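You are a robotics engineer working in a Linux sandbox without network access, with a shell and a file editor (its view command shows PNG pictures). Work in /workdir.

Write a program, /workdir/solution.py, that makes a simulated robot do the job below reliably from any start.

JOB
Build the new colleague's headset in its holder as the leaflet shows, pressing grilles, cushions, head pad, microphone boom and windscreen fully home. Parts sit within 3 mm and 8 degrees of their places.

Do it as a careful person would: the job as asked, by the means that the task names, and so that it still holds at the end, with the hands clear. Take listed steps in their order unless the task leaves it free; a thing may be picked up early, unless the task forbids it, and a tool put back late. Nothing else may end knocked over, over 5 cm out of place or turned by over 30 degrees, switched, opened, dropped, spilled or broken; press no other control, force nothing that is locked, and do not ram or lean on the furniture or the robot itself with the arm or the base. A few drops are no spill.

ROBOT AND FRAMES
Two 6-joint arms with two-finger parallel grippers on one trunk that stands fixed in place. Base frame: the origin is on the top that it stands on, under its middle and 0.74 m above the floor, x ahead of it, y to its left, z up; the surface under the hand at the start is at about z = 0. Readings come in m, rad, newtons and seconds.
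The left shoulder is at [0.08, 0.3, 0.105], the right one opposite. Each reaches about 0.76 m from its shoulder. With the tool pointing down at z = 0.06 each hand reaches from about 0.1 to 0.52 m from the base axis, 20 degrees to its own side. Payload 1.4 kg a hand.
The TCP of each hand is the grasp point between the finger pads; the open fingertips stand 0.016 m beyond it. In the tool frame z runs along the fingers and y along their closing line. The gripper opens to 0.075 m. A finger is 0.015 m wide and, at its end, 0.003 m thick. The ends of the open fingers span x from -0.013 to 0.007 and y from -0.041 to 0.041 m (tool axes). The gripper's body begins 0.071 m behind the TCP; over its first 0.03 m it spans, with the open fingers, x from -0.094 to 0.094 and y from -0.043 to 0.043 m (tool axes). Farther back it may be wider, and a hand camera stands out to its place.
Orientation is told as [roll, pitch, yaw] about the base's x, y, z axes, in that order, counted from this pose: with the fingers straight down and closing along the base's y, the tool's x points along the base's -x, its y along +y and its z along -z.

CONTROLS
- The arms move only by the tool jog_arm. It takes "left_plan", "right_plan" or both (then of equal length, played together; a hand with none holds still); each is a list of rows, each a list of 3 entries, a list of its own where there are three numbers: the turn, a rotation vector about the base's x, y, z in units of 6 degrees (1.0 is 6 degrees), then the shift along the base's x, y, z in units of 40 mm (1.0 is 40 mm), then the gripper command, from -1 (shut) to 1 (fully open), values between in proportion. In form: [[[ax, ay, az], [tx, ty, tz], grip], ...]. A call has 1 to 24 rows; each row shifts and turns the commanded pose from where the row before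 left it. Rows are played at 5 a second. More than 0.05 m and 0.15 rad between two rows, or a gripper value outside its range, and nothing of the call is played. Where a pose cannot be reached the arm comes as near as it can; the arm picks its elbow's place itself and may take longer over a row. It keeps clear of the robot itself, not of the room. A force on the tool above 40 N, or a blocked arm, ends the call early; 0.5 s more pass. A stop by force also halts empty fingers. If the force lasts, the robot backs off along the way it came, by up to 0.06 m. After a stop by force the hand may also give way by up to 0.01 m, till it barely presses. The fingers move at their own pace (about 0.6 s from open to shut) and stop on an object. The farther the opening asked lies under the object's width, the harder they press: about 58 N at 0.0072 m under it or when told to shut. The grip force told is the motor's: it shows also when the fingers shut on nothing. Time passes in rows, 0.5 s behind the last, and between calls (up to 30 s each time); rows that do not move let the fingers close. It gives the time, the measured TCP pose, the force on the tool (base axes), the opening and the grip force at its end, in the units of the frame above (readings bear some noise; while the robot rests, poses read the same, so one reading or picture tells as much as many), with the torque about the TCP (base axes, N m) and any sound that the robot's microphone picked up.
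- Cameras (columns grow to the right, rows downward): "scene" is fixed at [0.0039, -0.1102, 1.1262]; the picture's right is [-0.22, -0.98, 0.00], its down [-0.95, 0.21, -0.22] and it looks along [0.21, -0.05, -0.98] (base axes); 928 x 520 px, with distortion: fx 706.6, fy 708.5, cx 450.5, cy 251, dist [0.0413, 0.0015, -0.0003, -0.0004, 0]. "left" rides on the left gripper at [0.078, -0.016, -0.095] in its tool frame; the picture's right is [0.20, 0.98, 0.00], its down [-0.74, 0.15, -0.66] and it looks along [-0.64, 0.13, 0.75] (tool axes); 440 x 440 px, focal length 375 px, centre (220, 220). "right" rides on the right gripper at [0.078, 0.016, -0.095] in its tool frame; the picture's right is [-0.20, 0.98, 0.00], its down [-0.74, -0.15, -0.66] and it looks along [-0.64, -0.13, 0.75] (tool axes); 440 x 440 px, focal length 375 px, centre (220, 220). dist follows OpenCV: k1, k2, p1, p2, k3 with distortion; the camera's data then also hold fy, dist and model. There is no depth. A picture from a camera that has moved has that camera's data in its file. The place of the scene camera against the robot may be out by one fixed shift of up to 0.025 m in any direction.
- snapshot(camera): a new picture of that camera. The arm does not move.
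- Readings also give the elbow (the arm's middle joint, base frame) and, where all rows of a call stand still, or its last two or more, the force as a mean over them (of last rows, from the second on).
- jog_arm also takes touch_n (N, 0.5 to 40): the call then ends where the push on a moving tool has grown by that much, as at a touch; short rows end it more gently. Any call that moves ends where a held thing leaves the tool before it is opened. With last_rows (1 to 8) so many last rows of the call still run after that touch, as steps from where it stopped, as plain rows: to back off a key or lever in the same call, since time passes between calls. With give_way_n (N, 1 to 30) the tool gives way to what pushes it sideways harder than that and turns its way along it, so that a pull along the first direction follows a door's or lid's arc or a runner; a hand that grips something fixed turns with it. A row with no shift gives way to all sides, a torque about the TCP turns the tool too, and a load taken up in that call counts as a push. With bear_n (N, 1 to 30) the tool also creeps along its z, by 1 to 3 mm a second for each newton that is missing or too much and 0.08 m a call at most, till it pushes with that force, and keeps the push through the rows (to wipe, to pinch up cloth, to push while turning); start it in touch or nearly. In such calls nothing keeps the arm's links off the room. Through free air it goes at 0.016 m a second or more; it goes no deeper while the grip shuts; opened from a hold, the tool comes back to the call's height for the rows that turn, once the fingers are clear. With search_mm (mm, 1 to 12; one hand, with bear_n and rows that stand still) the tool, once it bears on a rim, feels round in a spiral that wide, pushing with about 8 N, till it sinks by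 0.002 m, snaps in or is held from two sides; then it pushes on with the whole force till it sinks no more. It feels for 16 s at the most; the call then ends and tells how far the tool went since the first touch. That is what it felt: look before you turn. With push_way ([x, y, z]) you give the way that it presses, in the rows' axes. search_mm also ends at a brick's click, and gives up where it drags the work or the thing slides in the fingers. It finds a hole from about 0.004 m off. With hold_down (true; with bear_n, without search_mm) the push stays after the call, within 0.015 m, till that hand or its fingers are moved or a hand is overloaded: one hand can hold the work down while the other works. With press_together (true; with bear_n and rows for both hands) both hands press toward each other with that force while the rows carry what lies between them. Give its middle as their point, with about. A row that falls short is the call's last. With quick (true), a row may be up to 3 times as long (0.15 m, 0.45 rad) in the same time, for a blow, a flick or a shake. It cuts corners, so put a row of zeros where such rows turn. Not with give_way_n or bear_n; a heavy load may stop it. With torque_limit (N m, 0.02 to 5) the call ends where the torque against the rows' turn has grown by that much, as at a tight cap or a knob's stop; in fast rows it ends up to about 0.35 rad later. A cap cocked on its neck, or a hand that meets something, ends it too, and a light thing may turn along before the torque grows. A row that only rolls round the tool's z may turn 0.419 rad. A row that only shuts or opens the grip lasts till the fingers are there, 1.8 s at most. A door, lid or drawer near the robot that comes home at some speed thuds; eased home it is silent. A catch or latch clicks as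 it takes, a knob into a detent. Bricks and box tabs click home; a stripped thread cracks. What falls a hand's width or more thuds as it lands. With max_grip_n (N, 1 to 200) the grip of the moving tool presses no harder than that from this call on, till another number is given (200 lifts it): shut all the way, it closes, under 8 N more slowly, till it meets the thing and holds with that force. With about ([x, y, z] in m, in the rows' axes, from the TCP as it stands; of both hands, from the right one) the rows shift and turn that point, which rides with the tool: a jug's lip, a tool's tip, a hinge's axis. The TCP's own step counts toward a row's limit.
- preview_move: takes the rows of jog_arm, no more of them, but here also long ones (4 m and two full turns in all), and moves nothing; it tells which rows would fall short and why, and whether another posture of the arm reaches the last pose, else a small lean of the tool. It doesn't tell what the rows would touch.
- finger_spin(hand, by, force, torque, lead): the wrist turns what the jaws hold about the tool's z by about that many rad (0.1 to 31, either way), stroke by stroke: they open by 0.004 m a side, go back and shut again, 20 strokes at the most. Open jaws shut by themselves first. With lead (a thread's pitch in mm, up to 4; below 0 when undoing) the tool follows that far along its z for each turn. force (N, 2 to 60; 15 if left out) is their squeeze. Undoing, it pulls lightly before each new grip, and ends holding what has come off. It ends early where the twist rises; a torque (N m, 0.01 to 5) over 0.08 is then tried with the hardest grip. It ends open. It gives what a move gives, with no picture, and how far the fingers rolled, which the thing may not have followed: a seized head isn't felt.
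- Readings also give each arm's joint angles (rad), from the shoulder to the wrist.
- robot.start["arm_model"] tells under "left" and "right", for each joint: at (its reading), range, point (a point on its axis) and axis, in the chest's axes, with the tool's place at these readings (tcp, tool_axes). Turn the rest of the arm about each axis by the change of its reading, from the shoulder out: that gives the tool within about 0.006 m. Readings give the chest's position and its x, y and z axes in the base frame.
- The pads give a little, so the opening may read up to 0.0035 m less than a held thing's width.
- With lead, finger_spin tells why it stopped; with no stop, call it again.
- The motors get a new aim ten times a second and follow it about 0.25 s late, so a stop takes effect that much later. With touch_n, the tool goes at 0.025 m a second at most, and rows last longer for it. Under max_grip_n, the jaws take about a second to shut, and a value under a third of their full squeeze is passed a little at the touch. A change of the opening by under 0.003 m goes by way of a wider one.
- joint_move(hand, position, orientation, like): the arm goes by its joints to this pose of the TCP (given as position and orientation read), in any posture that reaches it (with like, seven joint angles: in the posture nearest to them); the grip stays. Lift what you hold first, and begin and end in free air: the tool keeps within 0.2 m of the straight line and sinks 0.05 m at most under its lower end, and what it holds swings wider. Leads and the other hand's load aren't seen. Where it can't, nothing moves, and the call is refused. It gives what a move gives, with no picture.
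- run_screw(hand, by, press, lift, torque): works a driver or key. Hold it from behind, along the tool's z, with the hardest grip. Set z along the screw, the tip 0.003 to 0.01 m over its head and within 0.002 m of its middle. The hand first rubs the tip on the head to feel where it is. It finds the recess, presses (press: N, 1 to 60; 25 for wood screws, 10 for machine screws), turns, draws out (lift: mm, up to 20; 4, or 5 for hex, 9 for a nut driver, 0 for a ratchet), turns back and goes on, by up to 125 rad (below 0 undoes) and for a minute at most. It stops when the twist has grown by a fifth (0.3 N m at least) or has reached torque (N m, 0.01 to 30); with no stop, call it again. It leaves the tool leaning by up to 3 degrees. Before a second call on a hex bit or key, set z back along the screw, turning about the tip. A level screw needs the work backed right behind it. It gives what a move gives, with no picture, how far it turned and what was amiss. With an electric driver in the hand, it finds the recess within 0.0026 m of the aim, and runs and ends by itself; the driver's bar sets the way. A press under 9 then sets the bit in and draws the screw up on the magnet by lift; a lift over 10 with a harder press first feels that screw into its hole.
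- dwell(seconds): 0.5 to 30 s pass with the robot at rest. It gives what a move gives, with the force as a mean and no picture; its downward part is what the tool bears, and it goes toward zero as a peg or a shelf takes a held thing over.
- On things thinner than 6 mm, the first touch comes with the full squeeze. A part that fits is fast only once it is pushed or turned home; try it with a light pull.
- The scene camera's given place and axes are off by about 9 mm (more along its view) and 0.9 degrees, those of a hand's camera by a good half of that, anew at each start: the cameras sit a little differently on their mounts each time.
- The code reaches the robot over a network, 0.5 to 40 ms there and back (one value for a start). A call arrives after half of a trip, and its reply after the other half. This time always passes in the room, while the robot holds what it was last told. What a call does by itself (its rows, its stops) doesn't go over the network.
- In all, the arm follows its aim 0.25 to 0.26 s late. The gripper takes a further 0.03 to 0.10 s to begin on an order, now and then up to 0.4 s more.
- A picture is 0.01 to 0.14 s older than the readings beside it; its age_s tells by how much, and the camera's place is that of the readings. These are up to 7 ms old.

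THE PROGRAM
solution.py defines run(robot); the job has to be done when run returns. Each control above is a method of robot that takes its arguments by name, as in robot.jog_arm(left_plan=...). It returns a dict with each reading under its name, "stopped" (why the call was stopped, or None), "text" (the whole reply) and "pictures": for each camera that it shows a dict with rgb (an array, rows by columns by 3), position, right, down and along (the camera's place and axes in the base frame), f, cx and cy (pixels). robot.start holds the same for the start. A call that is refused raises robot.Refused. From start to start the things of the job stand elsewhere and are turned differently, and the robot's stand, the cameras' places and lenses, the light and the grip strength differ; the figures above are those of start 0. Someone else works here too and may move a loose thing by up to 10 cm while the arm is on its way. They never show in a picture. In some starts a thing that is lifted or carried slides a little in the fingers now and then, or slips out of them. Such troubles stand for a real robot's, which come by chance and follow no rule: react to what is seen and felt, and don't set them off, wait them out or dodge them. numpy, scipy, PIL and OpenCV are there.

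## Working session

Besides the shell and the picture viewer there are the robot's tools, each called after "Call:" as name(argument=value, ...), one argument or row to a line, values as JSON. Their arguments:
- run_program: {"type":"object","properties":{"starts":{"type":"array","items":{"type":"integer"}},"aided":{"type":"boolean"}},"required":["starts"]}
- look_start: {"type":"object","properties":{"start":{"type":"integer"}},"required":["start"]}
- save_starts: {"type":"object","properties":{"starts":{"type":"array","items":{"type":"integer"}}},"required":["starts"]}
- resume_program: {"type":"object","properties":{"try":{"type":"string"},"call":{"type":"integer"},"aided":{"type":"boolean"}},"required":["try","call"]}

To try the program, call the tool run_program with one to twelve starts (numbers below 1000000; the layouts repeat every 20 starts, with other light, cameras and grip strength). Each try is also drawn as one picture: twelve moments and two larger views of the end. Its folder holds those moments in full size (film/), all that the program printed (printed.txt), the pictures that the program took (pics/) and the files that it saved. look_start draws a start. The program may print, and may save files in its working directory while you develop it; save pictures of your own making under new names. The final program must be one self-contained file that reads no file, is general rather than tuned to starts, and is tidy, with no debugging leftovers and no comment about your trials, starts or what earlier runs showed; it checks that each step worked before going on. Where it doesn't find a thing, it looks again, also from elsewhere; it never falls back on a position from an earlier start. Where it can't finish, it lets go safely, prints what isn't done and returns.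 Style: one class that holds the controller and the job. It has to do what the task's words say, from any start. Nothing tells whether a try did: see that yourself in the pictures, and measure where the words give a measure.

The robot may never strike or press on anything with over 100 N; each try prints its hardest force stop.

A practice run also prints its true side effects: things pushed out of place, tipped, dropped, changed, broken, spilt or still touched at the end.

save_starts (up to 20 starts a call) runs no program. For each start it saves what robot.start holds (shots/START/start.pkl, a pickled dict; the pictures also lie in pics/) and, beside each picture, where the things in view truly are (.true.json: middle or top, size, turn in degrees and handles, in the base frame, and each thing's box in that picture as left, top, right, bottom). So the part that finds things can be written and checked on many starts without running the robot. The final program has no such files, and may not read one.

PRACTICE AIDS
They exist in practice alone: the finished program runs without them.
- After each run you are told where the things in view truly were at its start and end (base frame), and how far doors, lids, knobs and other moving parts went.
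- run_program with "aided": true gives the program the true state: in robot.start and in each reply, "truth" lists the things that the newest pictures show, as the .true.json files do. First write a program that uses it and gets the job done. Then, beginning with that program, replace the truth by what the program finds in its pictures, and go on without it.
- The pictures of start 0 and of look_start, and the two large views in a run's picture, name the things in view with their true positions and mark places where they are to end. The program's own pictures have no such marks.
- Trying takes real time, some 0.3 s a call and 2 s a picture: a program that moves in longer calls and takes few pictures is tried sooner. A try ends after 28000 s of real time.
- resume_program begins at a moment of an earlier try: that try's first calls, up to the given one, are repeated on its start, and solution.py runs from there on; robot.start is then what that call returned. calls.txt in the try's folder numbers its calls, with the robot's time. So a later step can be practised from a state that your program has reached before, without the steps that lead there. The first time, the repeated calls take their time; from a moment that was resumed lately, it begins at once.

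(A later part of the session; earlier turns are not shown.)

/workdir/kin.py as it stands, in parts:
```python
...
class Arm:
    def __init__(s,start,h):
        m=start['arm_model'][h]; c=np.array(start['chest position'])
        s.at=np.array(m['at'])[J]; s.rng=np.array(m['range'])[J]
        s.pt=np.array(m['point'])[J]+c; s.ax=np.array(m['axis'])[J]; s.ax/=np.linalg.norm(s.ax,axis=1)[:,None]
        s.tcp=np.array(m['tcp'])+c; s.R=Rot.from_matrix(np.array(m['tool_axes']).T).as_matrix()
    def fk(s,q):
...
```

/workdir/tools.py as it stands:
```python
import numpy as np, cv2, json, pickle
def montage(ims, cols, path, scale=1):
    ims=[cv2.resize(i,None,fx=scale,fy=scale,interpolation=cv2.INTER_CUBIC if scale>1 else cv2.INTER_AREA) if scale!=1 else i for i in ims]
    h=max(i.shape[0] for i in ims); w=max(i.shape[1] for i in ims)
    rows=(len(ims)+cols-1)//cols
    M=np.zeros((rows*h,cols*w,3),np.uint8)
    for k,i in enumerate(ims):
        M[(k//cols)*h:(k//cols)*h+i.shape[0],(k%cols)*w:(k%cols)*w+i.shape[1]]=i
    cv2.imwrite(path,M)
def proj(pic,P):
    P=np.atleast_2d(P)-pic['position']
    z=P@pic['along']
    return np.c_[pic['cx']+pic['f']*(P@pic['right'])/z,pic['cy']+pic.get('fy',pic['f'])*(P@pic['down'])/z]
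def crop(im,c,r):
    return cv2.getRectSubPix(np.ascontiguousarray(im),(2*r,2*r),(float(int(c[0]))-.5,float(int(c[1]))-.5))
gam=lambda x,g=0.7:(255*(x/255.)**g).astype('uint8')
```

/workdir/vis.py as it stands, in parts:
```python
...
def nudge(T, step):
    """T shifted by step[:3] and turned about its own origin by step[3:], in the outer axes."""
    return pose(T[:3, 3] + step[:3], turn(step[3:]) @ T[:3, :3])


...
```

View /workdir/v/a.png

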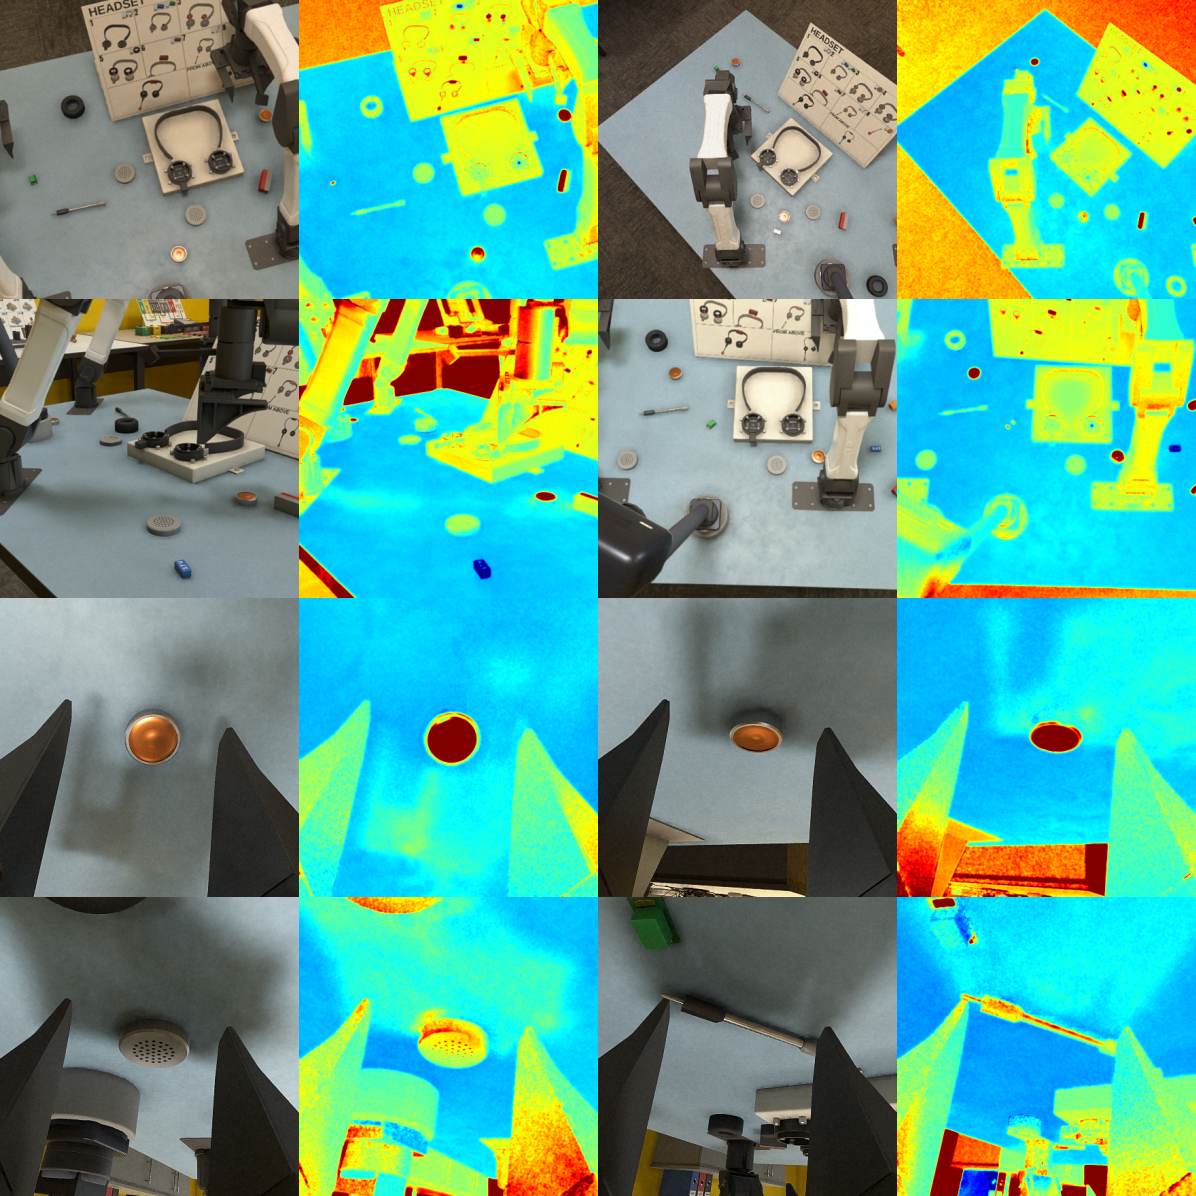

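```bash
cd /workdir; mkdir -p src; cat > src/1_geometry.py <<'E'
"""Builds the headset in its holder, step by step as the leaflet shows."""
from types import SimpleNamespace as Record

import cv2
import numpy as np
from scipy.spatial.transform import Rotation

MM = 1e-3
DEG = np.pi / 180
UP = np.array([0.0, 0.0, 1.0])
DOWN = np.diag([-1.0, 1.0, -1.0])


# ---------------------------------------------------------------- poses (4 x 4, also stacked)

def pose(p=(0, 0, 0), R=np.eye(3)):
    p = np.asarray(p, float)
    T = np.zeros(np.broadcast_shapes(p.shape[:-1], R.shape[:-2]) + (4, 4))
    T[..., :3, :3], T[..., :3, 3], T[..., 3, 3] = R, p, 1
    return T


def turn(vector):
    vector = np.array(vector, float)
    return Rotation.from_rotvec(vector.reshape(-1, 3)).as_matrix().reshape(vector.shape + (3,))


def spun(axis, angles):
    return pose(R=turn(np.multiply.outer(angles, np.eye(3)[axis])))


def flat(x, y, yaw=0.0, z=0.0):
    return pose(np.stack(np.broadcast_arrays(x, y, z), -1)) @ spun(2, yaw)


def heading(T):
    return np.arctan2(T[..., 1, 0], T[..., 0, 0])


def inverse(T):
    R = np.swapaxes(T[..., :3, :3], -1, -2)
    return pose(-(R @ T[..., :3, 3:])[..., 0], R)


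def carry(T, points):
    return np.asarray(points, float) @ np.swapaxes(T[..., :3, :3], -1, -2) + T[..., None, :3, 3]


def shifted(T, way):
    return pose(T[..., :3, 3] + way, T[..., :3, :3])


def nudge(T, step):
    """T shifted by step[:3] and turned about its own origin by step[3:], in the outer axes."""
    return pose(T[..., :3, 3] + step[..., :3], turn(step[..., 3:]) @ T[..., :3, :3])


def step_between(A, B):
    R = B[..., :3, :3] @ np.swapaxes(A[..., :3, :3], -1, -2)
    vector = Rotation.from_matrix(R.reshape(-1, 3, 3)).as_rotvec().reshape(R.shape[:-1])
    return np.concatenate([B[..., :3, 3] - A[..., :3, 3], vector], -1)


def distance(A, B):
    return np.linalg.norm(A[..., :3, 3] - B[..., :3, 3], axis=-1)


def spread(shift, angle):
    """The covariance of a nudge with these deviations along and about the three axes."""
    return np.diag(np.square(np.r_[np.broadcast_to(shift, 3), np.broadcast_to(angle, 3)]))


# ---------------------------------------------------------------- kinematics

JOINTS = [0, 1, 3, 4, 5, 6]


def arm_model(given, chest):
    axis = np.array(given["axis"])[JOINTS]
    return Record(at=np.array(given["at"])[JOINTS], limits=np.array(given["range"])[JOINTS],
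                  point=np.array(given["point"])[JOINTS] + chest, axis=axis / np.linalg.norm(axis, axis=1)[:, None],
                  tool=pose(np.add(given["tcp"], chest), Rotation.from_matrix(given["tool_axes"]).as_matrix().T))


def forward(model, q):
    """The tool's pose, a point on each joint's axis and the Jacobian at these joint angles."""
    R, t, points, axes = np.eye(3), np.zeros(np.shape(q)[:-1] + (3,)), [], []
    for point, axis, angle in zip(model.point, model.axis, np.moveaxis(q - model.at, -1, 0)):
        K = np.cross(np.eye(3), axis)
        points.append(R @ point + t)
        R = R @ (np.eye(3) + np.multiply.outer(np.sin(angle), K) + np.multiply.outer(1 - np.cos(angle), K @ K))
        axes.append(R @ axis)
        t = points[-1] - R @ point
    tool, points, axes = pose(t, R) @ model.tool, np.stack(points, -2), np.stack(axes, -2)
    jacobian = np.concatenate([np.cross(axes, tool[..., None, :3, 3] - points), axes], -1)
    return Record(tool=tool, points=points, axes=axes, jacobian=np.swapaxes(jacobian, -1, -2))


def backward(model, T):
    """Joint angles for tool poses, and how far they stay from the joints' limits (below 0: out of reach)."""
    upper, fore = np.linalg.norm(np.diff(model.point[1:4], axis=0), axis=1)
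    lean = np.arctan2(np.hypot(*(model.point[3] - model.point[2])[:2]), (model.point[3] - model.point[2])[2])
    wrist = carry(T, [WRIST])[..., 0, :] - (*model.point[0, :2], model.point[1, 2])
    yaw = np.arctan2(wrist[..., 1], wrist[..., 0])
    yaw += 2 * np.pi * (yaw < model.limits[0].mean() - np.pi)
    R = turn(np.multiply.outer(-yaw, UP)) @ T[..., :3, :3]
    pitch = np.arctan2(R[..., 0, 2], R[..., 2, 2]) % (2 * np.pi)
    r = np.hypot(wrist[..., 0], wrist[..., 1]) - SHOULDER_OFFSET - WRIST_OFFSET * np.sin(pitch)
    z = wrist[..., 2] - WRIST_OFFSET * np.cos(pitch)
    cosine = (r * r + z * z - upper ** 2 - fore ** 2) / (2 * upper * fore)
    bend = np.arccos(np.clip(cosine, -1, 1))
    shoulder = np.arctan2(r, z) - np.arctan2(fore * np.sin(bend), upper + fore * np.cos(bend))
    elbow = bend + model.at[1] + model.at[2] - lean
    q = np.stack([yaw, shoulder, elbow, pitch - shoulder - elbow, np.arccos(np.clip(R[..., 1, 2], -1, 1)),
                  np.arctan2(R[..., 1, 0], R[..., 1, 1])], -1)
    room = np.minimum(q - model.limits[:, 0], model.limits[:, 1] - q).min(-1)
    return q, np.minimum(room, (bend - 0.2) / 2)


SHOULDER_OFFSET, WRIST_OFFSET, WRIST = 0.02, 0.0739, (-0.0441, 0.0, -0.1663)
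E
cat > t.py <<'E'
exec(open('src/1_geometry.py').read())
import pickle,time
np.set_printoptions(precision=4,suppress=True,linewidth=200)
for s in (0,5,9):
  st=pickle.load(open(f'shots/{s}/start.pkl','rb'))
  for h in ('left','right'):
    m=arm_model(st['arm_model'][h],st['chest position'])
    q=m.at+np.random.default_rng(0).normal(0,.3,(2000,6))*[2,1,1,1,1,3]; t=time.time(); T=forward(m,q).tool; q2,room=backward(m,T); ok=room>0
    e=step_between(T,forward(m,q2).tool)[ok]; print(h,ok.mean(),np.abs(e).max(0),np.median((q2-q)[ok],0),time.time()-t, m.limits[0])
E
python t.py
```

```text
left 0.6515 [0.0002 1.134  0.0002 2.6783 0.0002 3.1236] [-0.0214  0.0006 -0.0005  0.      0.0241 -0.0485] 0.010544300079345703 [-2.5831  3.0194]
right 0.618 [0.0002 0.0002 0.0002 0.0001 0.0001 0.0002] [-0.      0.0005 -0.0004 -0.0001 -0.0001 -0.    ] 0.008702516555786133 [-2.5831  3.0194]
left 0.66 [0.0002 1.135  0.0002 2.6767 0.0002 3.1236] [-0.0253  0.0006 -0.0004 -0.      0.0281 -0.0467] 0.008925437927246094 [-2.5831  3.0194]
right 0.618 [0.0003 0.0002 0.0002 0.0002 0.0002 0.0001] [ 0.0001  0.0006 -0.0004 -0.      0.0001  0.0001] 0.008218765258789062 [-2.5831  3.0194]
left 0.616 [0.0002 1.1436 0.0002 2.9988 0.0001 3.131 ] [ 2.131   0.0006 -0.0007  0.0001  0.003   1.7954] 0.008598566055297852 [-2.5831  3.0194]
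right 0.6165 [0.0002 0.0002 0.0002 0.0002 0.0002 0.0002] [-0.      0.0003 -0.0001 -0.0003 -0.0001 -0.0002] 0.008008956909179688 [-2.5831  3.0194]
```

```bash
cd /workdir; python - <<'E'
s=open('src/1_geometry.py').read()
a=s.index('def backward'); 
s=s[:a]+'''def backward(model, T):
    """Joint angles for tool poses, and how far they stay from the joints' limits (below 0: out of reach)."""
    upper, fore = np.diff(model.point[1:4], axis=0)
    crook = model.at[1] + model.at[2] - np.arctan2(np.hypot(*fore[:2]), fore[2])
    upper, fore = np.linalg.norm(upper), np.linalg.norm(fore)
    mirror = np.diag([1, np.sign(model.axis[0, 2]), 1, 1])
    T = mirror @ shifted(T, -np.r_[model.point[0, :2], model.point[1, 2]]) @ mirror
    x, y, z = np.moveaxis(carry(T, [WRIST])[..., 0, :], -1, 0)
    yaw = np.arctan2(y, x)
    R = spun(2, -yaw) @ T
    pitch = np.arctan2(R[..., 0, 2], R[..., 2, 2]) % (2 * np.pi)
    r, z = np.hypot(x, y) - SHOULDER_OFFSET - WRIST_OFFSET * np.sin(pitch), z - WRIST_OFFSET * np.cos(pitch)
    bend = np.arccos(np.clip((r * r + z * z - upper ** 2 - fore ** 2) / (2 * upper * fore), -1, 1))
    shoulder = np.arctan2(r, z) - np.arctan2(fore * np.sin(bend), upper + fore * np.cos(bend))
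    q = np.stack([yaw, shoulder, bend + crook, pitch - shoulder - bend - crook,
                  np.arccos(np.clip(R[..., 1, 2], -1, 1)), np.arctan2(R[..., 1, 0], R[..., 1, 1])], -1)
    room = np.minimum(q - model.limits[:, 0], model.limits[:, 1] - q).min(-1)
    return q, np.minimum(room, (bend - 0.2) / 2)
'''
s=s.replace('JOINTS = [0, 1, 3, 4, 5, 6]\n','JOINTS = [0, 1, 3, 4, 5, 6]\nSHOULDER_OFFSET, WRIST_OFFSET, WRIST = 0.02, 0.0739, (-0.0441, 0.0, -0.1663)\n')
open('src/1_geometry.py','w').write(s)
E
python t.py
cat > src/2_shapes.py <<'E'


# ---------------------------------------------------------------- shapes (given in mm)

# A tone is the mix of log red, green and blue that is higher inside a piece than around it.
TONES = {"dark": (-.4, -.4, -.4), "light": (.4, .4, .4), "warm": (2, 0, -2), "green": (-1, 2, -1),
         "blue": (-1.5, 0, 1.5), "red": (1.5, -1.5, 0), "orange": (1, 0, -1), "any": (0, 0, 0)}


def piece(points, tone, layer, facing=None):
    """A convex piece. Pieces of one layer merge, a higher layer hides a lower one. With facing
    (a direction and a cosine) it shows only from that side."""
    return Record(points=np.asarray(points, float) * MM, tone=tone, layer=layer, facing=facing)


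def placed(shape, T, lift=0):
    return [Record(points=carry(T, p.points), tone=p.tone, layer=p.layer + lift,
                   facing=p.facing and (T[:3, :3] @ p.facing[0], p.facing[1])) for p in shape]


def box(xs, ys, zs):
    return np.array([(x, y, z) for x in xs for y in ys for z in zs], float)


def rounded_box(xs, ys, zs, radius):
    sides = box(*[(-1, 1)] * 3)
    ways = box(*[(0, 1)] * 3)[1:]
    return np.vstack([box(xs, ys, zs) + sides * radius * (way / np.linalg.norm(way) - 1) for way in ways])


def lathe(profile, centre=(0, 0, 0), axis=2, sides=48):
    """The rings (radius, height) of a round body."""
    a = np.arange(sides) * 2 * np.pi / sides
    rings = [np.c_[r * np.cos(a), r * np.sin(a), np.full(sides, h)] for r, h in profile]
    return np.roll(np.vstack(rings), axis - 2, axis=1) + centre


def ring(radius, z=0, centre=(0, 0, 0), count=12):
    return lathe([(radius, z)], centre, sides=count)


def finger_shape(opening):
    tip = [(6, .1, 16), (-6, .1, 16), (6.2, 2.9, 16), (-6, 2, 16)]
    mid = [(7.2, 0, -11), (6.4, 7.6, -11), (-28.5, .7, -11), (-28.5, 3, -11)]
    top = [(10, 1, -38), (6.9, 18.5, -38), (-52.5, 2.7, -38), (-52.5, 10, -38)]
    root = [(14, 0, -52), (14, 21, -52), (-90, 0, -52), (-90, 10, -52)]
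    return [piece((np.array(points) + (0, opening / 2 / MM, 0)) * (1, side, 1), tone, 1)
            for side in (-1, 1) for points, tone in ((tip + mid, "dark"), (mid + top, "dark"), (top + root, None))]


# The holder's frame has its origin on the table midway between the cups; x points to the band's top.
CUP = 50
BAND = np.array([(35.6, 58.3), (53.6, 68.8), (77.5, 76.9), (103, 79.9), (117.4, 77.6), (131.8, 70.2),
                 (143.5, 57.8), (150.1, 42.9), (151.8, 28.9)])
BAND = np.r_[BAND, BAND[::-1] * (1, -1)]


def holder_shape():
    shape = [piece(np.r_[box((-36, 167.3), (-98.1, 98.1), (1.4, 28.5)), box((-34.5, 165.8), (-99.6, 99.6), (1.4, 28.5)),
                         box((-34.5, 165.8), (-98.1, 98.1), (30,))], "warm", 1),
             piece(box((-46.6, -25), (CUP - 7.5, CUP + 7.5), (31.1, 43.5)), "dark", 2),
             piece(lathe([(3, -46.6)], (0, CUP, 37), axis=0, sides=24), "light", 3, ((-1, 0, 0), 0.2))]
    for a, b in zip(BAND, BAND[1:]):
        across = (b - a)[::-1] * (1, -1) * 2.3 / np.linalg.norm(b - a)
        shape.append(piece([(*(p + k * across), z) for p in (a, b) for k in (-1, 1) for z in (30, 50.7)], "dark", 2))
    return shape


def cup_shape(side, depth):
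    """A cup; depth counts the parts in it, which hide more and more of it."""
    shape = [piece(lathe([(28.8, 30), (28.8, 44.3)]), "dark", 2), piece(lathe([(25.5, 44), (25.5, 50)]), "dark", 2)]
    if depth < 3:
        shape += [piece(lathe([(25.5, 50)]), "light", 3), piece(lathe([(22.3, 50)]), "dark", 4)]
        for T in spun(2, np.arange(45, 360, 90) * DEG):
            shape += [piece(carry(T, box((18.4, 22.6), (-2.6, 2.6), (50,))), "light", 7),
                      piece(carry(T, box((15.9, 18.4), (-2.6, 2.6), (46,))), "light", 6)]
    if depth < 2:
        x, y = (8.4, 12.4) if side > 0 else (6.9, 12.9)
        for k in (-1, 1):
            shape += [piece(box((k * x, k * (x + 3)), (-8, 8), (36.9,)), "light", 5, ((.3 * k, 0, .95), 0.8)),
                      piece(box((-5, 5), (k * y, k * (y + 3)), (36.9,)), "light", 5, ((0, .5 * k, .87), 0.8))]
        shape.append(piece(ring(3, 34.2, count=16), "green" if side > 0 else "blue", 5, (UP, 0.7)))
    return placed(shape, pose((0, side * CUP * MM, 0)))


def grille_shape():
    holes = np.vstack([ring(4.71 * k, 0, count=max(6 * k, 1)) for k in range(4)])
    return [piece(lathe([(25.6, 0), (25.5, 8.5), (23.7, 10)]), "any", 1)] + [
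        piece(ring(1.24, 10, hole, 10), "dark", 2, (UP, 0.2)) for hole in holes]


def line(xs, y, z):
    return box(np.linspace(*xs, 6), np.atleast_1d(y), (z,))


HOLDER_MARKS = [("pale", box((60, 90, 120), (-35, 0, 35), (30,))),
                ("dark", np.r_[ring(22, 46, (0, CUP, 0), 8), ring(22, 46, (0, -CUP, 0), 8)]),
                ("thing", line((-25, 155), (-90, 90), 30)), ("pale", box((-25, -10, 5, 20), (-8, 8), (30,))),
                ("near dark", np.c_[BAND, np.full(len(BAND), 42)]),
                ("table", np.r_[line((-25, 155), (-125, 125), 0), box((-65,), (-80, -40, 0, 80), (0,))])]

# The leaflet's frame has its origin at the middle of its lower edge; x points behind it.
LEAFLET_LEAN, LEAFLET_WIDTH, LEAFLET_LENGTH = 30 * DEG, 420, 306
LEAFLET_FACE = spun(1, LEAFLET_LEAN)
E
```

```text
left 0.6515 [0.0002 0.0002 0.0002 0.0002 0.0002 0.0001] [-0.0001  0.0006 -0.0005  0.      0.     -0.    ] 0.010362625122070312 [-2.5831  3.0194]
right 0.618 [0.0002 0.0002 0.0002 0.0001 0.0001 0.0002] [-0.      0.0005 -0.0004 -0.0001 -0.0001 -0.    ] 0.009985685348510742 [-2.5831  3.0194]
left 0.66 [0.0002 0.0002 0.0002 0.0001 0.0001 0.0002] [ 0.0001  0.0006 -0.0004 -0.     -0.     -0.    ] 0.009917497634887695 [-2.5831  3.0194]
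right 0.618 [0.0003 0.0002 0.0002 0.0002 0.0002 0.0001] [ 0.0001  0.0006 -0.0004 -0.      0.0001  0.0001] 0.009345293045043945 [-2.5831  3.0194]
left 0.6115 [0.0002 0.0002 0.0002 0.0002 0.0002 0.0002] [ 0.0001  0.0006 -0.0007  0.0001  0.0001  0.0002] 0.010075092315673828 [-2.5831  3.0194]
right 0.6165 [0.0002 0.0002 0.0002 0.0002 0.0002 0.0002] [-0.      0.0003 -0.0001 -0.0003 -0.0001 -0.0002] 0.010803937911987305 [-2.5831  3.0194]
```

```bash
cd /workdir; cat >> src/2_shapes.py <<'E'
LEAFLET_MARKS = [(colour, carry(LEAFLET_FACE, box((0,), ys, zs))) for colour, ys, zs in (
    ("pale", np.linspace(-150, 150, 6), (20, 45, 100, 200)), ("pale", (-195,), (15, 40, 70, 110, 170, 240)),
    ("pale", (195,), (15, 40, 70, 110, 170, 240)), ("not pale", (-228, 228), (10, 30, 60, 100, 150)))]
LEAFLET_MARKS.append(("table", box((-18,), (-200, -175, -150, -125, 125, 150, 175, 200), (0,))))


def kind(name, shape, marks, size, **more):
    """A kind of part. Its frame lies at the middle of its foot, or on its axis (x) where it lies on its side.
    marks: the colours that give it away; size: the box around it; yaws: the turns that look different."""
    given = dict(yaws=[0], round=False, lying=False)
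    return Record(name=name, shape=shape, marks=marks, size=np.array(size) * MM, **{**given, **more})


BOARD = kind(
    "radio board",
    [piece(box((-12, 12), (-8, 8), (0, 1.7)), "green", 1), piece(box((-7.5, 7.5), (-6, 6), (1.7, 11)), "green", 1),
     piece(box((-7.5, 7.5), (-6, 6), (11,)), "light", 2)],
    [("green", ring(4, 8)), ("table", ring(24))], (24, 16, 11), yaws=range(0, 180, 20))
BATTERY = kind(
    "battery", [piece(rounded_box((-12.5, 12.5), (-6.5, 6.5), (0, 11), 1.5), "blue", 1)],
    [("blue", ring(4, 7)), ("table", ring(24))], (25, 13, 11), yaws=range(0, 180, 20))
SPEAKER = kind(
    "speaker", [piece(lathe([(18, .9), (18, 9.3), (17.5, 11)]), "any", 1), piece(ring(15.6, 11.2, count=48), "orange", 2)],
    [("orange", np.r_[ring(6, 11), ring(12, 11)]), ("not orange", ring(20, 11)), ("table", ring(31))],
    (36, 36, 11), round=True)
GRILLE = kind(
    "grille", grille_shape(), [("grey", ring(20, 10)), ("table", ring(37)), ("thing", ring(8, 10)), ("not dark", ring(8, 10))],
    (51, 51, 10), yaws=range(0, 60, 15), round=True)
CUSHION = kind(
    "cushion", [piece(lathe([(28.7, 0), (29, 4), (29, 18), (28.3, 22), (25.7, 25), (22, 26)]), "dark", 1)],
    [("dark", ring(22, 20)), ("table", ring(47)), ("not dark", ring(34, 0))], (58, 58, 26), round=True)
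PAD = kind(
    "head pad",
    [piece(box((-25.2, 25.2), (-.5, 11.5), (21.5, 24)), "any", 2), piece(box((-25.2, 25.2), (8.4, 11.5), (1, 24)), "any", 2),
     piece(rounded_box((-26, 26), (-11.5, 2.6), (0, 23.6), 3.6), "red", 2)],
    [("red", line((-20, 20), -6, 22)), ("grey", line((-20, 20), 6, 24)),
     ("table", np.r_[line((-24, 24), (-30, 30), 0), box((-42, 42), (-8, 8), (0,))])], (52, 23, 24), yaws=range(0, 360, 10))
BOOM = kind(
    "microphone boom",
    [piece(lathe([(1.7, 50.4), (1.7, 61), (0.6, 64.5)], axis=0, sides=16), "any", 1),
     piece(lathe([(3.6, 22.3), (6, 26.6), (6, 50.4)], axis=0, sides=24), "dark", 2),
     piece(lathe([(2.6, -41), (2.6, 22.3)], axis=0, sides=16), "any", 1),
     piece(lathe([(4.1, -64.5), (5.5, -62), (5.5, -44.2), (3.1, -41)], axis=0, sides=24), "any", 2)],
    [("dark", line((29, 47), 0, 0)), ("table", line((-60, 50), (-17, 17), -3)), ("near thing", line((-60, 10), 0, 0)),
     ("not dark", line((-60, -44), 0, 2)), ("table", box((-76, 74), (-4, 4), (-3,)))],
    (129, 12, 12), yaws=range(0, 360, 5), lying=True)
WINDSCREEN = kind(
    "windscreen",
    [piece(lathe([(3.2, -15), (6.8, -13), (9.4, -10), (10.8, -6), (11.2, -1), (10.8, 5), (10.5, 10), (8.8, 14.2)],
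                 axis=0, sides=32), "orange", 1),
     piece(lathe([(6, 14.2)], axis=0, sides=24), "dark", 2, ((1, 0, 0), 0.25))],
    [("orange", ring(6, 2)), ("not orange", ring(20)), ("table", ring(29, -8))],
    (30, 23, 23), yaws=range(0, 360, 30), lying=True)
KINDS = (BOARD, BATTERY, SPEAKER, GRILLE, CUSHION, PAD, BOOM, WINDSCREEN)


def resting(kind, x, y, yaw):
    return flat(x, y, yaw, kind.size[2] / 2 * kind.lying)
E
cat > src/3_pictures.py <<'E'


# ---------------------------------------------------------------- pictures

def view_of(picture):
    axes = Rotation.from_matrix(np.c_[picture["right"], picture["down"], picture["along"]]).as_matrix()
    rgb = picture["rgb"].astype(np.float32)
    return Record(rgb=rgb, f=np.array([picture["f"], picture.get("fy", picture["f"])]),
                  centre=np.array([picture["cx"], picture["cy"]]) - 0.5, k=picture.get("dist", [0])[0],
                  camera=pose(picture["position"], axes), hidden=np.zeros(rgb.shape[:2], bool), colours=None)


def pixels(view, points):
    """Pixels of points given in the camera's frame."""
    u = points[..., :2] / np.maximum(points[..., 2:], 0.01)
    return u * (1 + view.k * np.minimum((u * u).sum(-1, keepdims=True), 1)) * view.f + view.centre


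def grown(mask, by):
    return cv2.dilate(mask.astype(np.uint8), np.ones((2 * by + 1,) * 2, np.uint8)) > 0


def paint(view, shape, T):
    """Per pixel the highest layer of a shape that stands at T in the camera's frame."""
    image = np.zeros(view.hidden.shape, np.uint8)
    for p in sorted(shape, key=lambda p: p.layer):
        seen = carry(T, p.points)
        if seen[:, 2].max() > 0.01:
            uv = np.clip(pixels(view, seen), -3000, 3000)
            cv2.fillConvexPoly(image, cv2.convexHull(np.int32(np.round(uv * 16))), int(p.layer), shift=4)
    return image


def colours(view):
    """Masks of the colours in a picture, judged against the bluish table around each pixel."""
    if view.colours is None:
        r, g, b = np.log(cv2.GaussianBlur(view.rgb, (0, 0), 0.7) + 6).transpose(2, 0, 1)
        mix = np.dstack([r - b, g - (r + b) / 2, (r + g + b) / 3])
        some = mix[::4, ::4][mix[::4, ::4, 2] >= min(3.9, mix[::4, ::4, 2].max())]
        table = np.median(some[some[:, 0] <= np.percentile(some[:, 0], 15)], 0)
        small = cv2.resize(mix - table, None, fx=0.25, fy=0.25, interpolation=cv2.INTER_AREA).astype(np.float32)
        around = np.zeros_like(small)
        for tolerance in (0.12, 0.07, 0.07, 0.07):
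            weight = (abs(small - around) < (tolerance, 0.07, 0.7)).all(2).astype(np.float32)
            near, far = ([cv2.GaussianBlur(v, (0, 0), blur) for v in (small * weight[..., None], weight)] for blur in (4, 15))
            around = (near[0] + 0.05 * far[0]) / (near[1] + 0.05 * far[1] + 1e-5)[..., None]
        warm, green, light = (mix - table - cv2.resize(around, mix.shape[1::-1])).transpose(2, 0, 1)
        masks = {"table": (abs(warm) < 0.11) & (abs(green) < 0.08) & (light > -0.7),
                 "green": green > 0.15, "blue": warm < -0.2, "dark": light < -0.65,
                 "orange": (warm > 0.65) & (green > -0.12 - 0.1 * warm), "red": (warm > 0.5) & (green < -0.12 - 0.1 * warm),
                 "grey": (warm > 0.11) & (warm < 0.55) & (abs(green) < 0.12) & (abs(light + 0.1) < 0.5),
                 "pale": (warm > 0.15) & (warm < 0.75) & (abs(green) < 0.12) & (light > -0.45)}
        masks["thing"] = ~masks["table"]
        view.colours = {**masks, **{"not " + k: ~v for k, v in masks.items()},
                        **{"near " + k: grown(masks[k], 1) for k in ("dark", "thing")}}
    return view.colours


def shows(view, colour, points):
    """For points in the base frame: 1 where the picture has this colour, 0 where not, NaN where it can't tell."""
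    seen = (points - view.camera[:3, 3]) @ view.camera[:3, :3]
    uv = np.round(pixels(view, seen)).astype(int)
    u, v = np.moveaxis(np.clip(uv, 0, np.array(view.hidden.shape[::-1]) - 1), -1, 0)
    blind = (u != uv[..., 0]) | (v != uv[..., 1]) | (seen[..., 2] < 0.03) | view.hidden[v, u]
    return np.where(blind, np.nan, colours(view)[colour][v, u])


def match(view, marks, places, least, unseen=0.4):
    """How well a picture shows marks at places (rows of x, y, z, yaw); what falls under least gets 0."""
    score, live = np.ones(len(places)), np.arange(len(places))
    for colour, points in marks:
        x, y, z, yaw = places[live].T[..., None]
        c, s, (px, py, pz) = np.cos(yaw), np.sin(yaw), points.T * MM
        points = np.stack([x + c * px - s * py, y + s * px + c * py, z + pz], -1)
        score[live] *= np.nan_to_num(shows(view, colour, points), nan=unseen).mean(1)
        live = live[score[live] >= least]
    return score * (score >= least)


def peaks(places, score, radius):
    """The separate best places, each as the mean of the nearly as good ones around it, with its score."""
    places, score, found = places[score > 0], score[score > 0], []
    while len(score):
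        best = score.argmax()
        near = np.hypot(*(places[:, :2] - places[best, :2]).T) < radius
        off = places - places[best]
        off[:, 3] = (off[:, 3] + np.pi) % (2 * np.pi) - np.pi
        found.append((places[best] + off[near & (score > 0.9 * score[best]) & (abs(off[:, 3]) < 0.4)].mean(0), score[best]))
        places, score = places[~near], score[~near]
    return found


def spot_parts(view, kind, cells):
    """The poses over these cells of the table where a part of this kind seems to lie, with their scores."""
    colour, points = kind.marks[0]
    key, yaws = points[0] * MM if kind in (BOOM, PAD) else np.zeros(3), np.radians(kind.yaws if kind in (BOOM, PAD) else [0])
    z = resting(kind, 0, 0, 0)[2, 3]
    if kind in (BOOM, PAD):
        key = points.mean(0) * MM
        cells = cells[shows(view, colour, cells + (key[2] + z) * UP) == 1]
        cells = cells[np.nansum(shows(view, "table", cells[:, None] + ring(30) * MM), 1) >= 4]
    else:
        cells = cells[shows(view, "thing", cells + (points[0] * MM + z * UP)) == 1]
    places = (cells[:, None] - carry(spun(2, yaws), [key * (1, 1, 0)])[:, 0] + z * UP).reshape(-1, 3)
    places = np.c_[places, np.tile(yaws, len(cells))]
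    return [(flat(x, y, yaw, z), score) for (x, y, z, yaw), score in peaks(places, match(view, kind.marks, places, 0.25), 0.03)]
E
cat > mk.sh <<'E'
cat src/[0-9]*.py > headset.py
E
sh mk.sh; cat > t.py <<'E'
from headset import *
import pickle,json,time
from tools import *
NAMES={'radio board':BOARD,'headset battery':BATTERY,'speaker':SPEAKER,'speaker grille':GRILLE,'ear cushion':CUSHION,'head pad':PAD,'microphone boom':BOOM,'foam windscreen':WINDSCREEN}
cells=box(np.arange(-.15,.86,.004),np.arange(-.8,.8,.004),(0,))
R={k.name:([],[]) for k in KINDS}; t0=time.time()
for s in range(20):
    st=pickle.load(open(f'shots/{s}/start.pkl','rb')); v=view_of(st['pictures']['scene']); tr=json.load(open(f'shots/{s}/pics/000_scene.true.json'))['things']
    for n,k in NAMES.items():
        F=spot_parts(v,k,cells); used=set()
        for t in tr:
            if t['name']==n and 'box' in t:
                m=[(sc,i) for i,(T,sc) in enumerate(F) if np.hypot(*(T[:2,3]-t['centre'][:2]))<.06]
                R[k.name][0].append(max(m)[0] if m else 0); used|={max(m)[1]} if m else set()
        R[k.name][1].extend(sc for i,(T,sc) in enumerate(F) if i not in used)
print(time.time()-t0)
for n,(a,b) in R.items(): print(n,'\n true',' '.join('%d'%(v*100) for v in a),'\n false',len(b),' '.join('%d'%(v*100) for v in sorted(b)[::-1][:25]))
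E
python t.py
```

```text
22.17785358428955
radio board 
 true 100 100 100 0 100 83 100 100 100 100 100 100 100 91 100 100 100 100 100 
 false 140 100 100 100 91 91 84 83 83 83 83 83 76 76 75 75 75 75 75 66 66 66 66 66 66 66
battery 
 true 100 91 58 0 30 58 91 100 100 100 100 91 91 83 100 100 100 100 
 false 4 83 30 30 25
speaker 
 true 100 91 58 75 91 95 0 76 70 100 100 0 75 100 52 100 0 76 58 100 100 62 83 100 100 91 100 76 47 76 79 0 100 100 75 76 100 91 100 100 
 false 78 91 91 91 91 87 87 87 83 83 83 83 83 76 76 66 62 61 60 58 57 55 53 50 46 43
grille 
 true 100 100 100 100 100 100 0 28 100 100 100 100 100 100 100 75 76 100 100 100 100 100 45 100 100 43 100 75 83 100 0 100 100 100 91 100 50 100 
 false 1036 83 83 83 75 75 75 68 68 68 66 66 66 66 66 66 62 62 62 61 61 61 61 58 58 58
cushion 
 true 100 100 75 0 91 0 84 69 100 61 0 100 100 100 0 68 55 62 100 83 75 100 91 66 100 66 40 53 55 36 76 91 83 75 56 100 38 100 31 
 false 611 100 100 100 91 91 91 91 91 83 83 83 83 83 83 83 83 83 83 76 76 76 76 75 75 75
head pad 
 true 100 100 100 93 100 100 100 100 68 100 100 81 100 46 87 50 100 57 100 
 false 9 75 60 38 33 31 29 29 29 29
microphone boom 
 true 100 100 100 37 48 100 100 29 58 100 100 100 100 100 31 0 100 100 100 100 
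 false 1788 100 91 91 83 83 76 75 75 75 75 69 69 69 69 69 68 68 66 66 66 66 66 66 66 66
windscreen 
 true 100 66 100 69 100 100 100 100 69 100 91 100 100 76 62 69 100 55 100 100 
 false 138 100 100 100 100 100 100 100 100 100 100 100 100 100 100 100 100 100 100 100 100 100 100 100 100 100
```

```bash
cd /workdir; cat > devview.py <<'E'
from headset import *
import pickle,json,time
from tools import montage,gam,crop
np.set_printoptions(precision=3,suppress=True,linewidth=200)
NAMES={'radio board':BOARD,'headset battery':BATTERY,'speaker':SPEAKER,'speaker grille':GRILLE,'ear cushion':CUSHION,'head pad':PAD,'microphone boom':BOOM,'foam windscreen':WINDSCREEN}
def classes(v):
    C=colours(v); im=np.full(v.rgb.shape,(255,0,255),np.uint8)
    for n,c in (('pale',(180,230,255)),('grey',(170,170,170)),('table',(230,200,160)),('dark',(0,0,0)),('green',(0,200,0)),('blue',(255,0,0)),('orange',(0,140,255)),('red',(0,0,220))): im[C[n]]=c
    return im
def label(im,v,T,text,c=(0,255,255)):
    u=pixels(v,carry(inverse(v.camera),[T[:3,3]]))[0].astype(int); cv2.putText(im,text,(int(u[0]),int(u[1])),0,.4,c,1)
E
cat > t.py <<'E'
from devview import *
cells=box(np.arange(-.15,.86,.004),np.arange(-.8,.8,.004),(0,)); ims=[]
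for s in (1,5,8,13):
    st=pickle.load(open(f'shots/{s}/start.pkl','rb')); v=view_of(st['pictures']['scene']); im=classes(v)
    for k in KINDS:
        for T,sc in spot_parts(v,k,cells):
            if sc>.55: label(im,v,T,k.name.split()[-1][:3],(0,0,255))
    ims.append(im)
montage(ims,2,'v/a.png',.7)
E
rm -f v/a.png; python t.py
```

```text
(no output)
```

View /workdir/v/a.png

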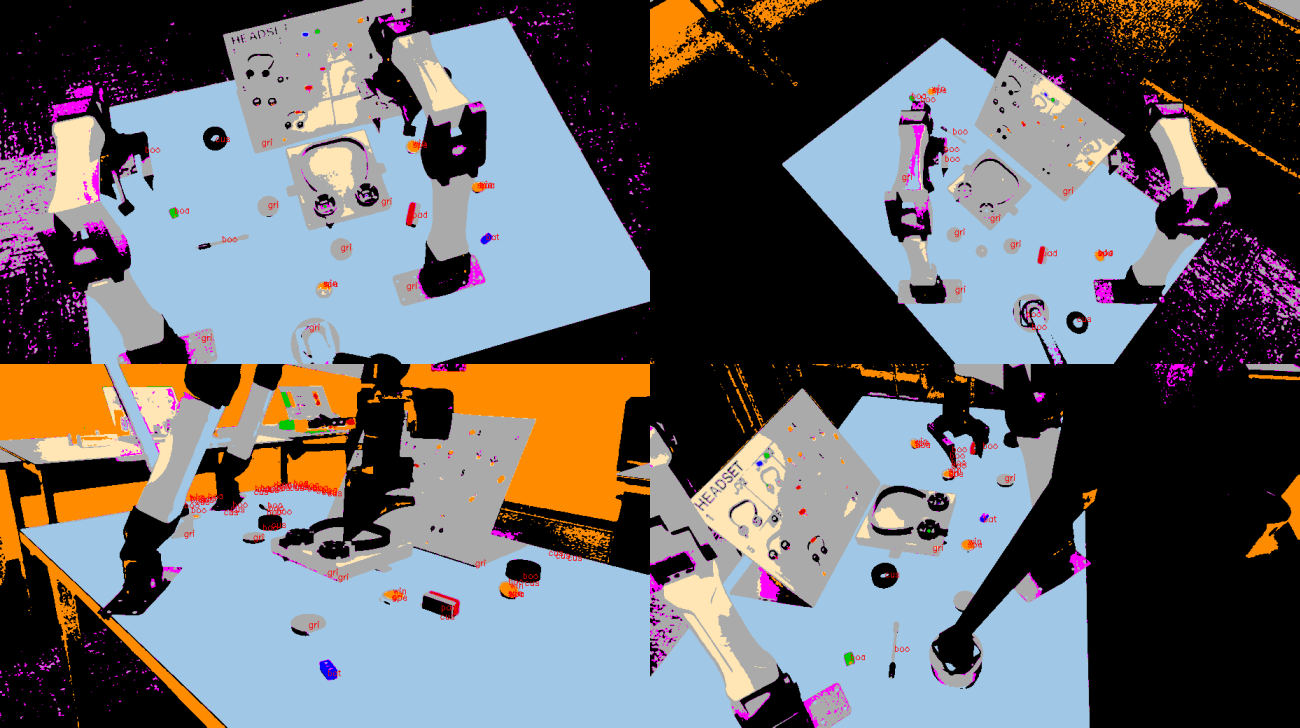

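```bash
cd /workdir; rm -f v/a.png; python -c "
from tools import *
montage([cv2.resize(cv2.imread(f'shots/{s}/pics/000_scene.png'),(432,242)) for s in (11,15,16,18,19,17)],3,'v/a.png')"
```

```text
(no output)
```

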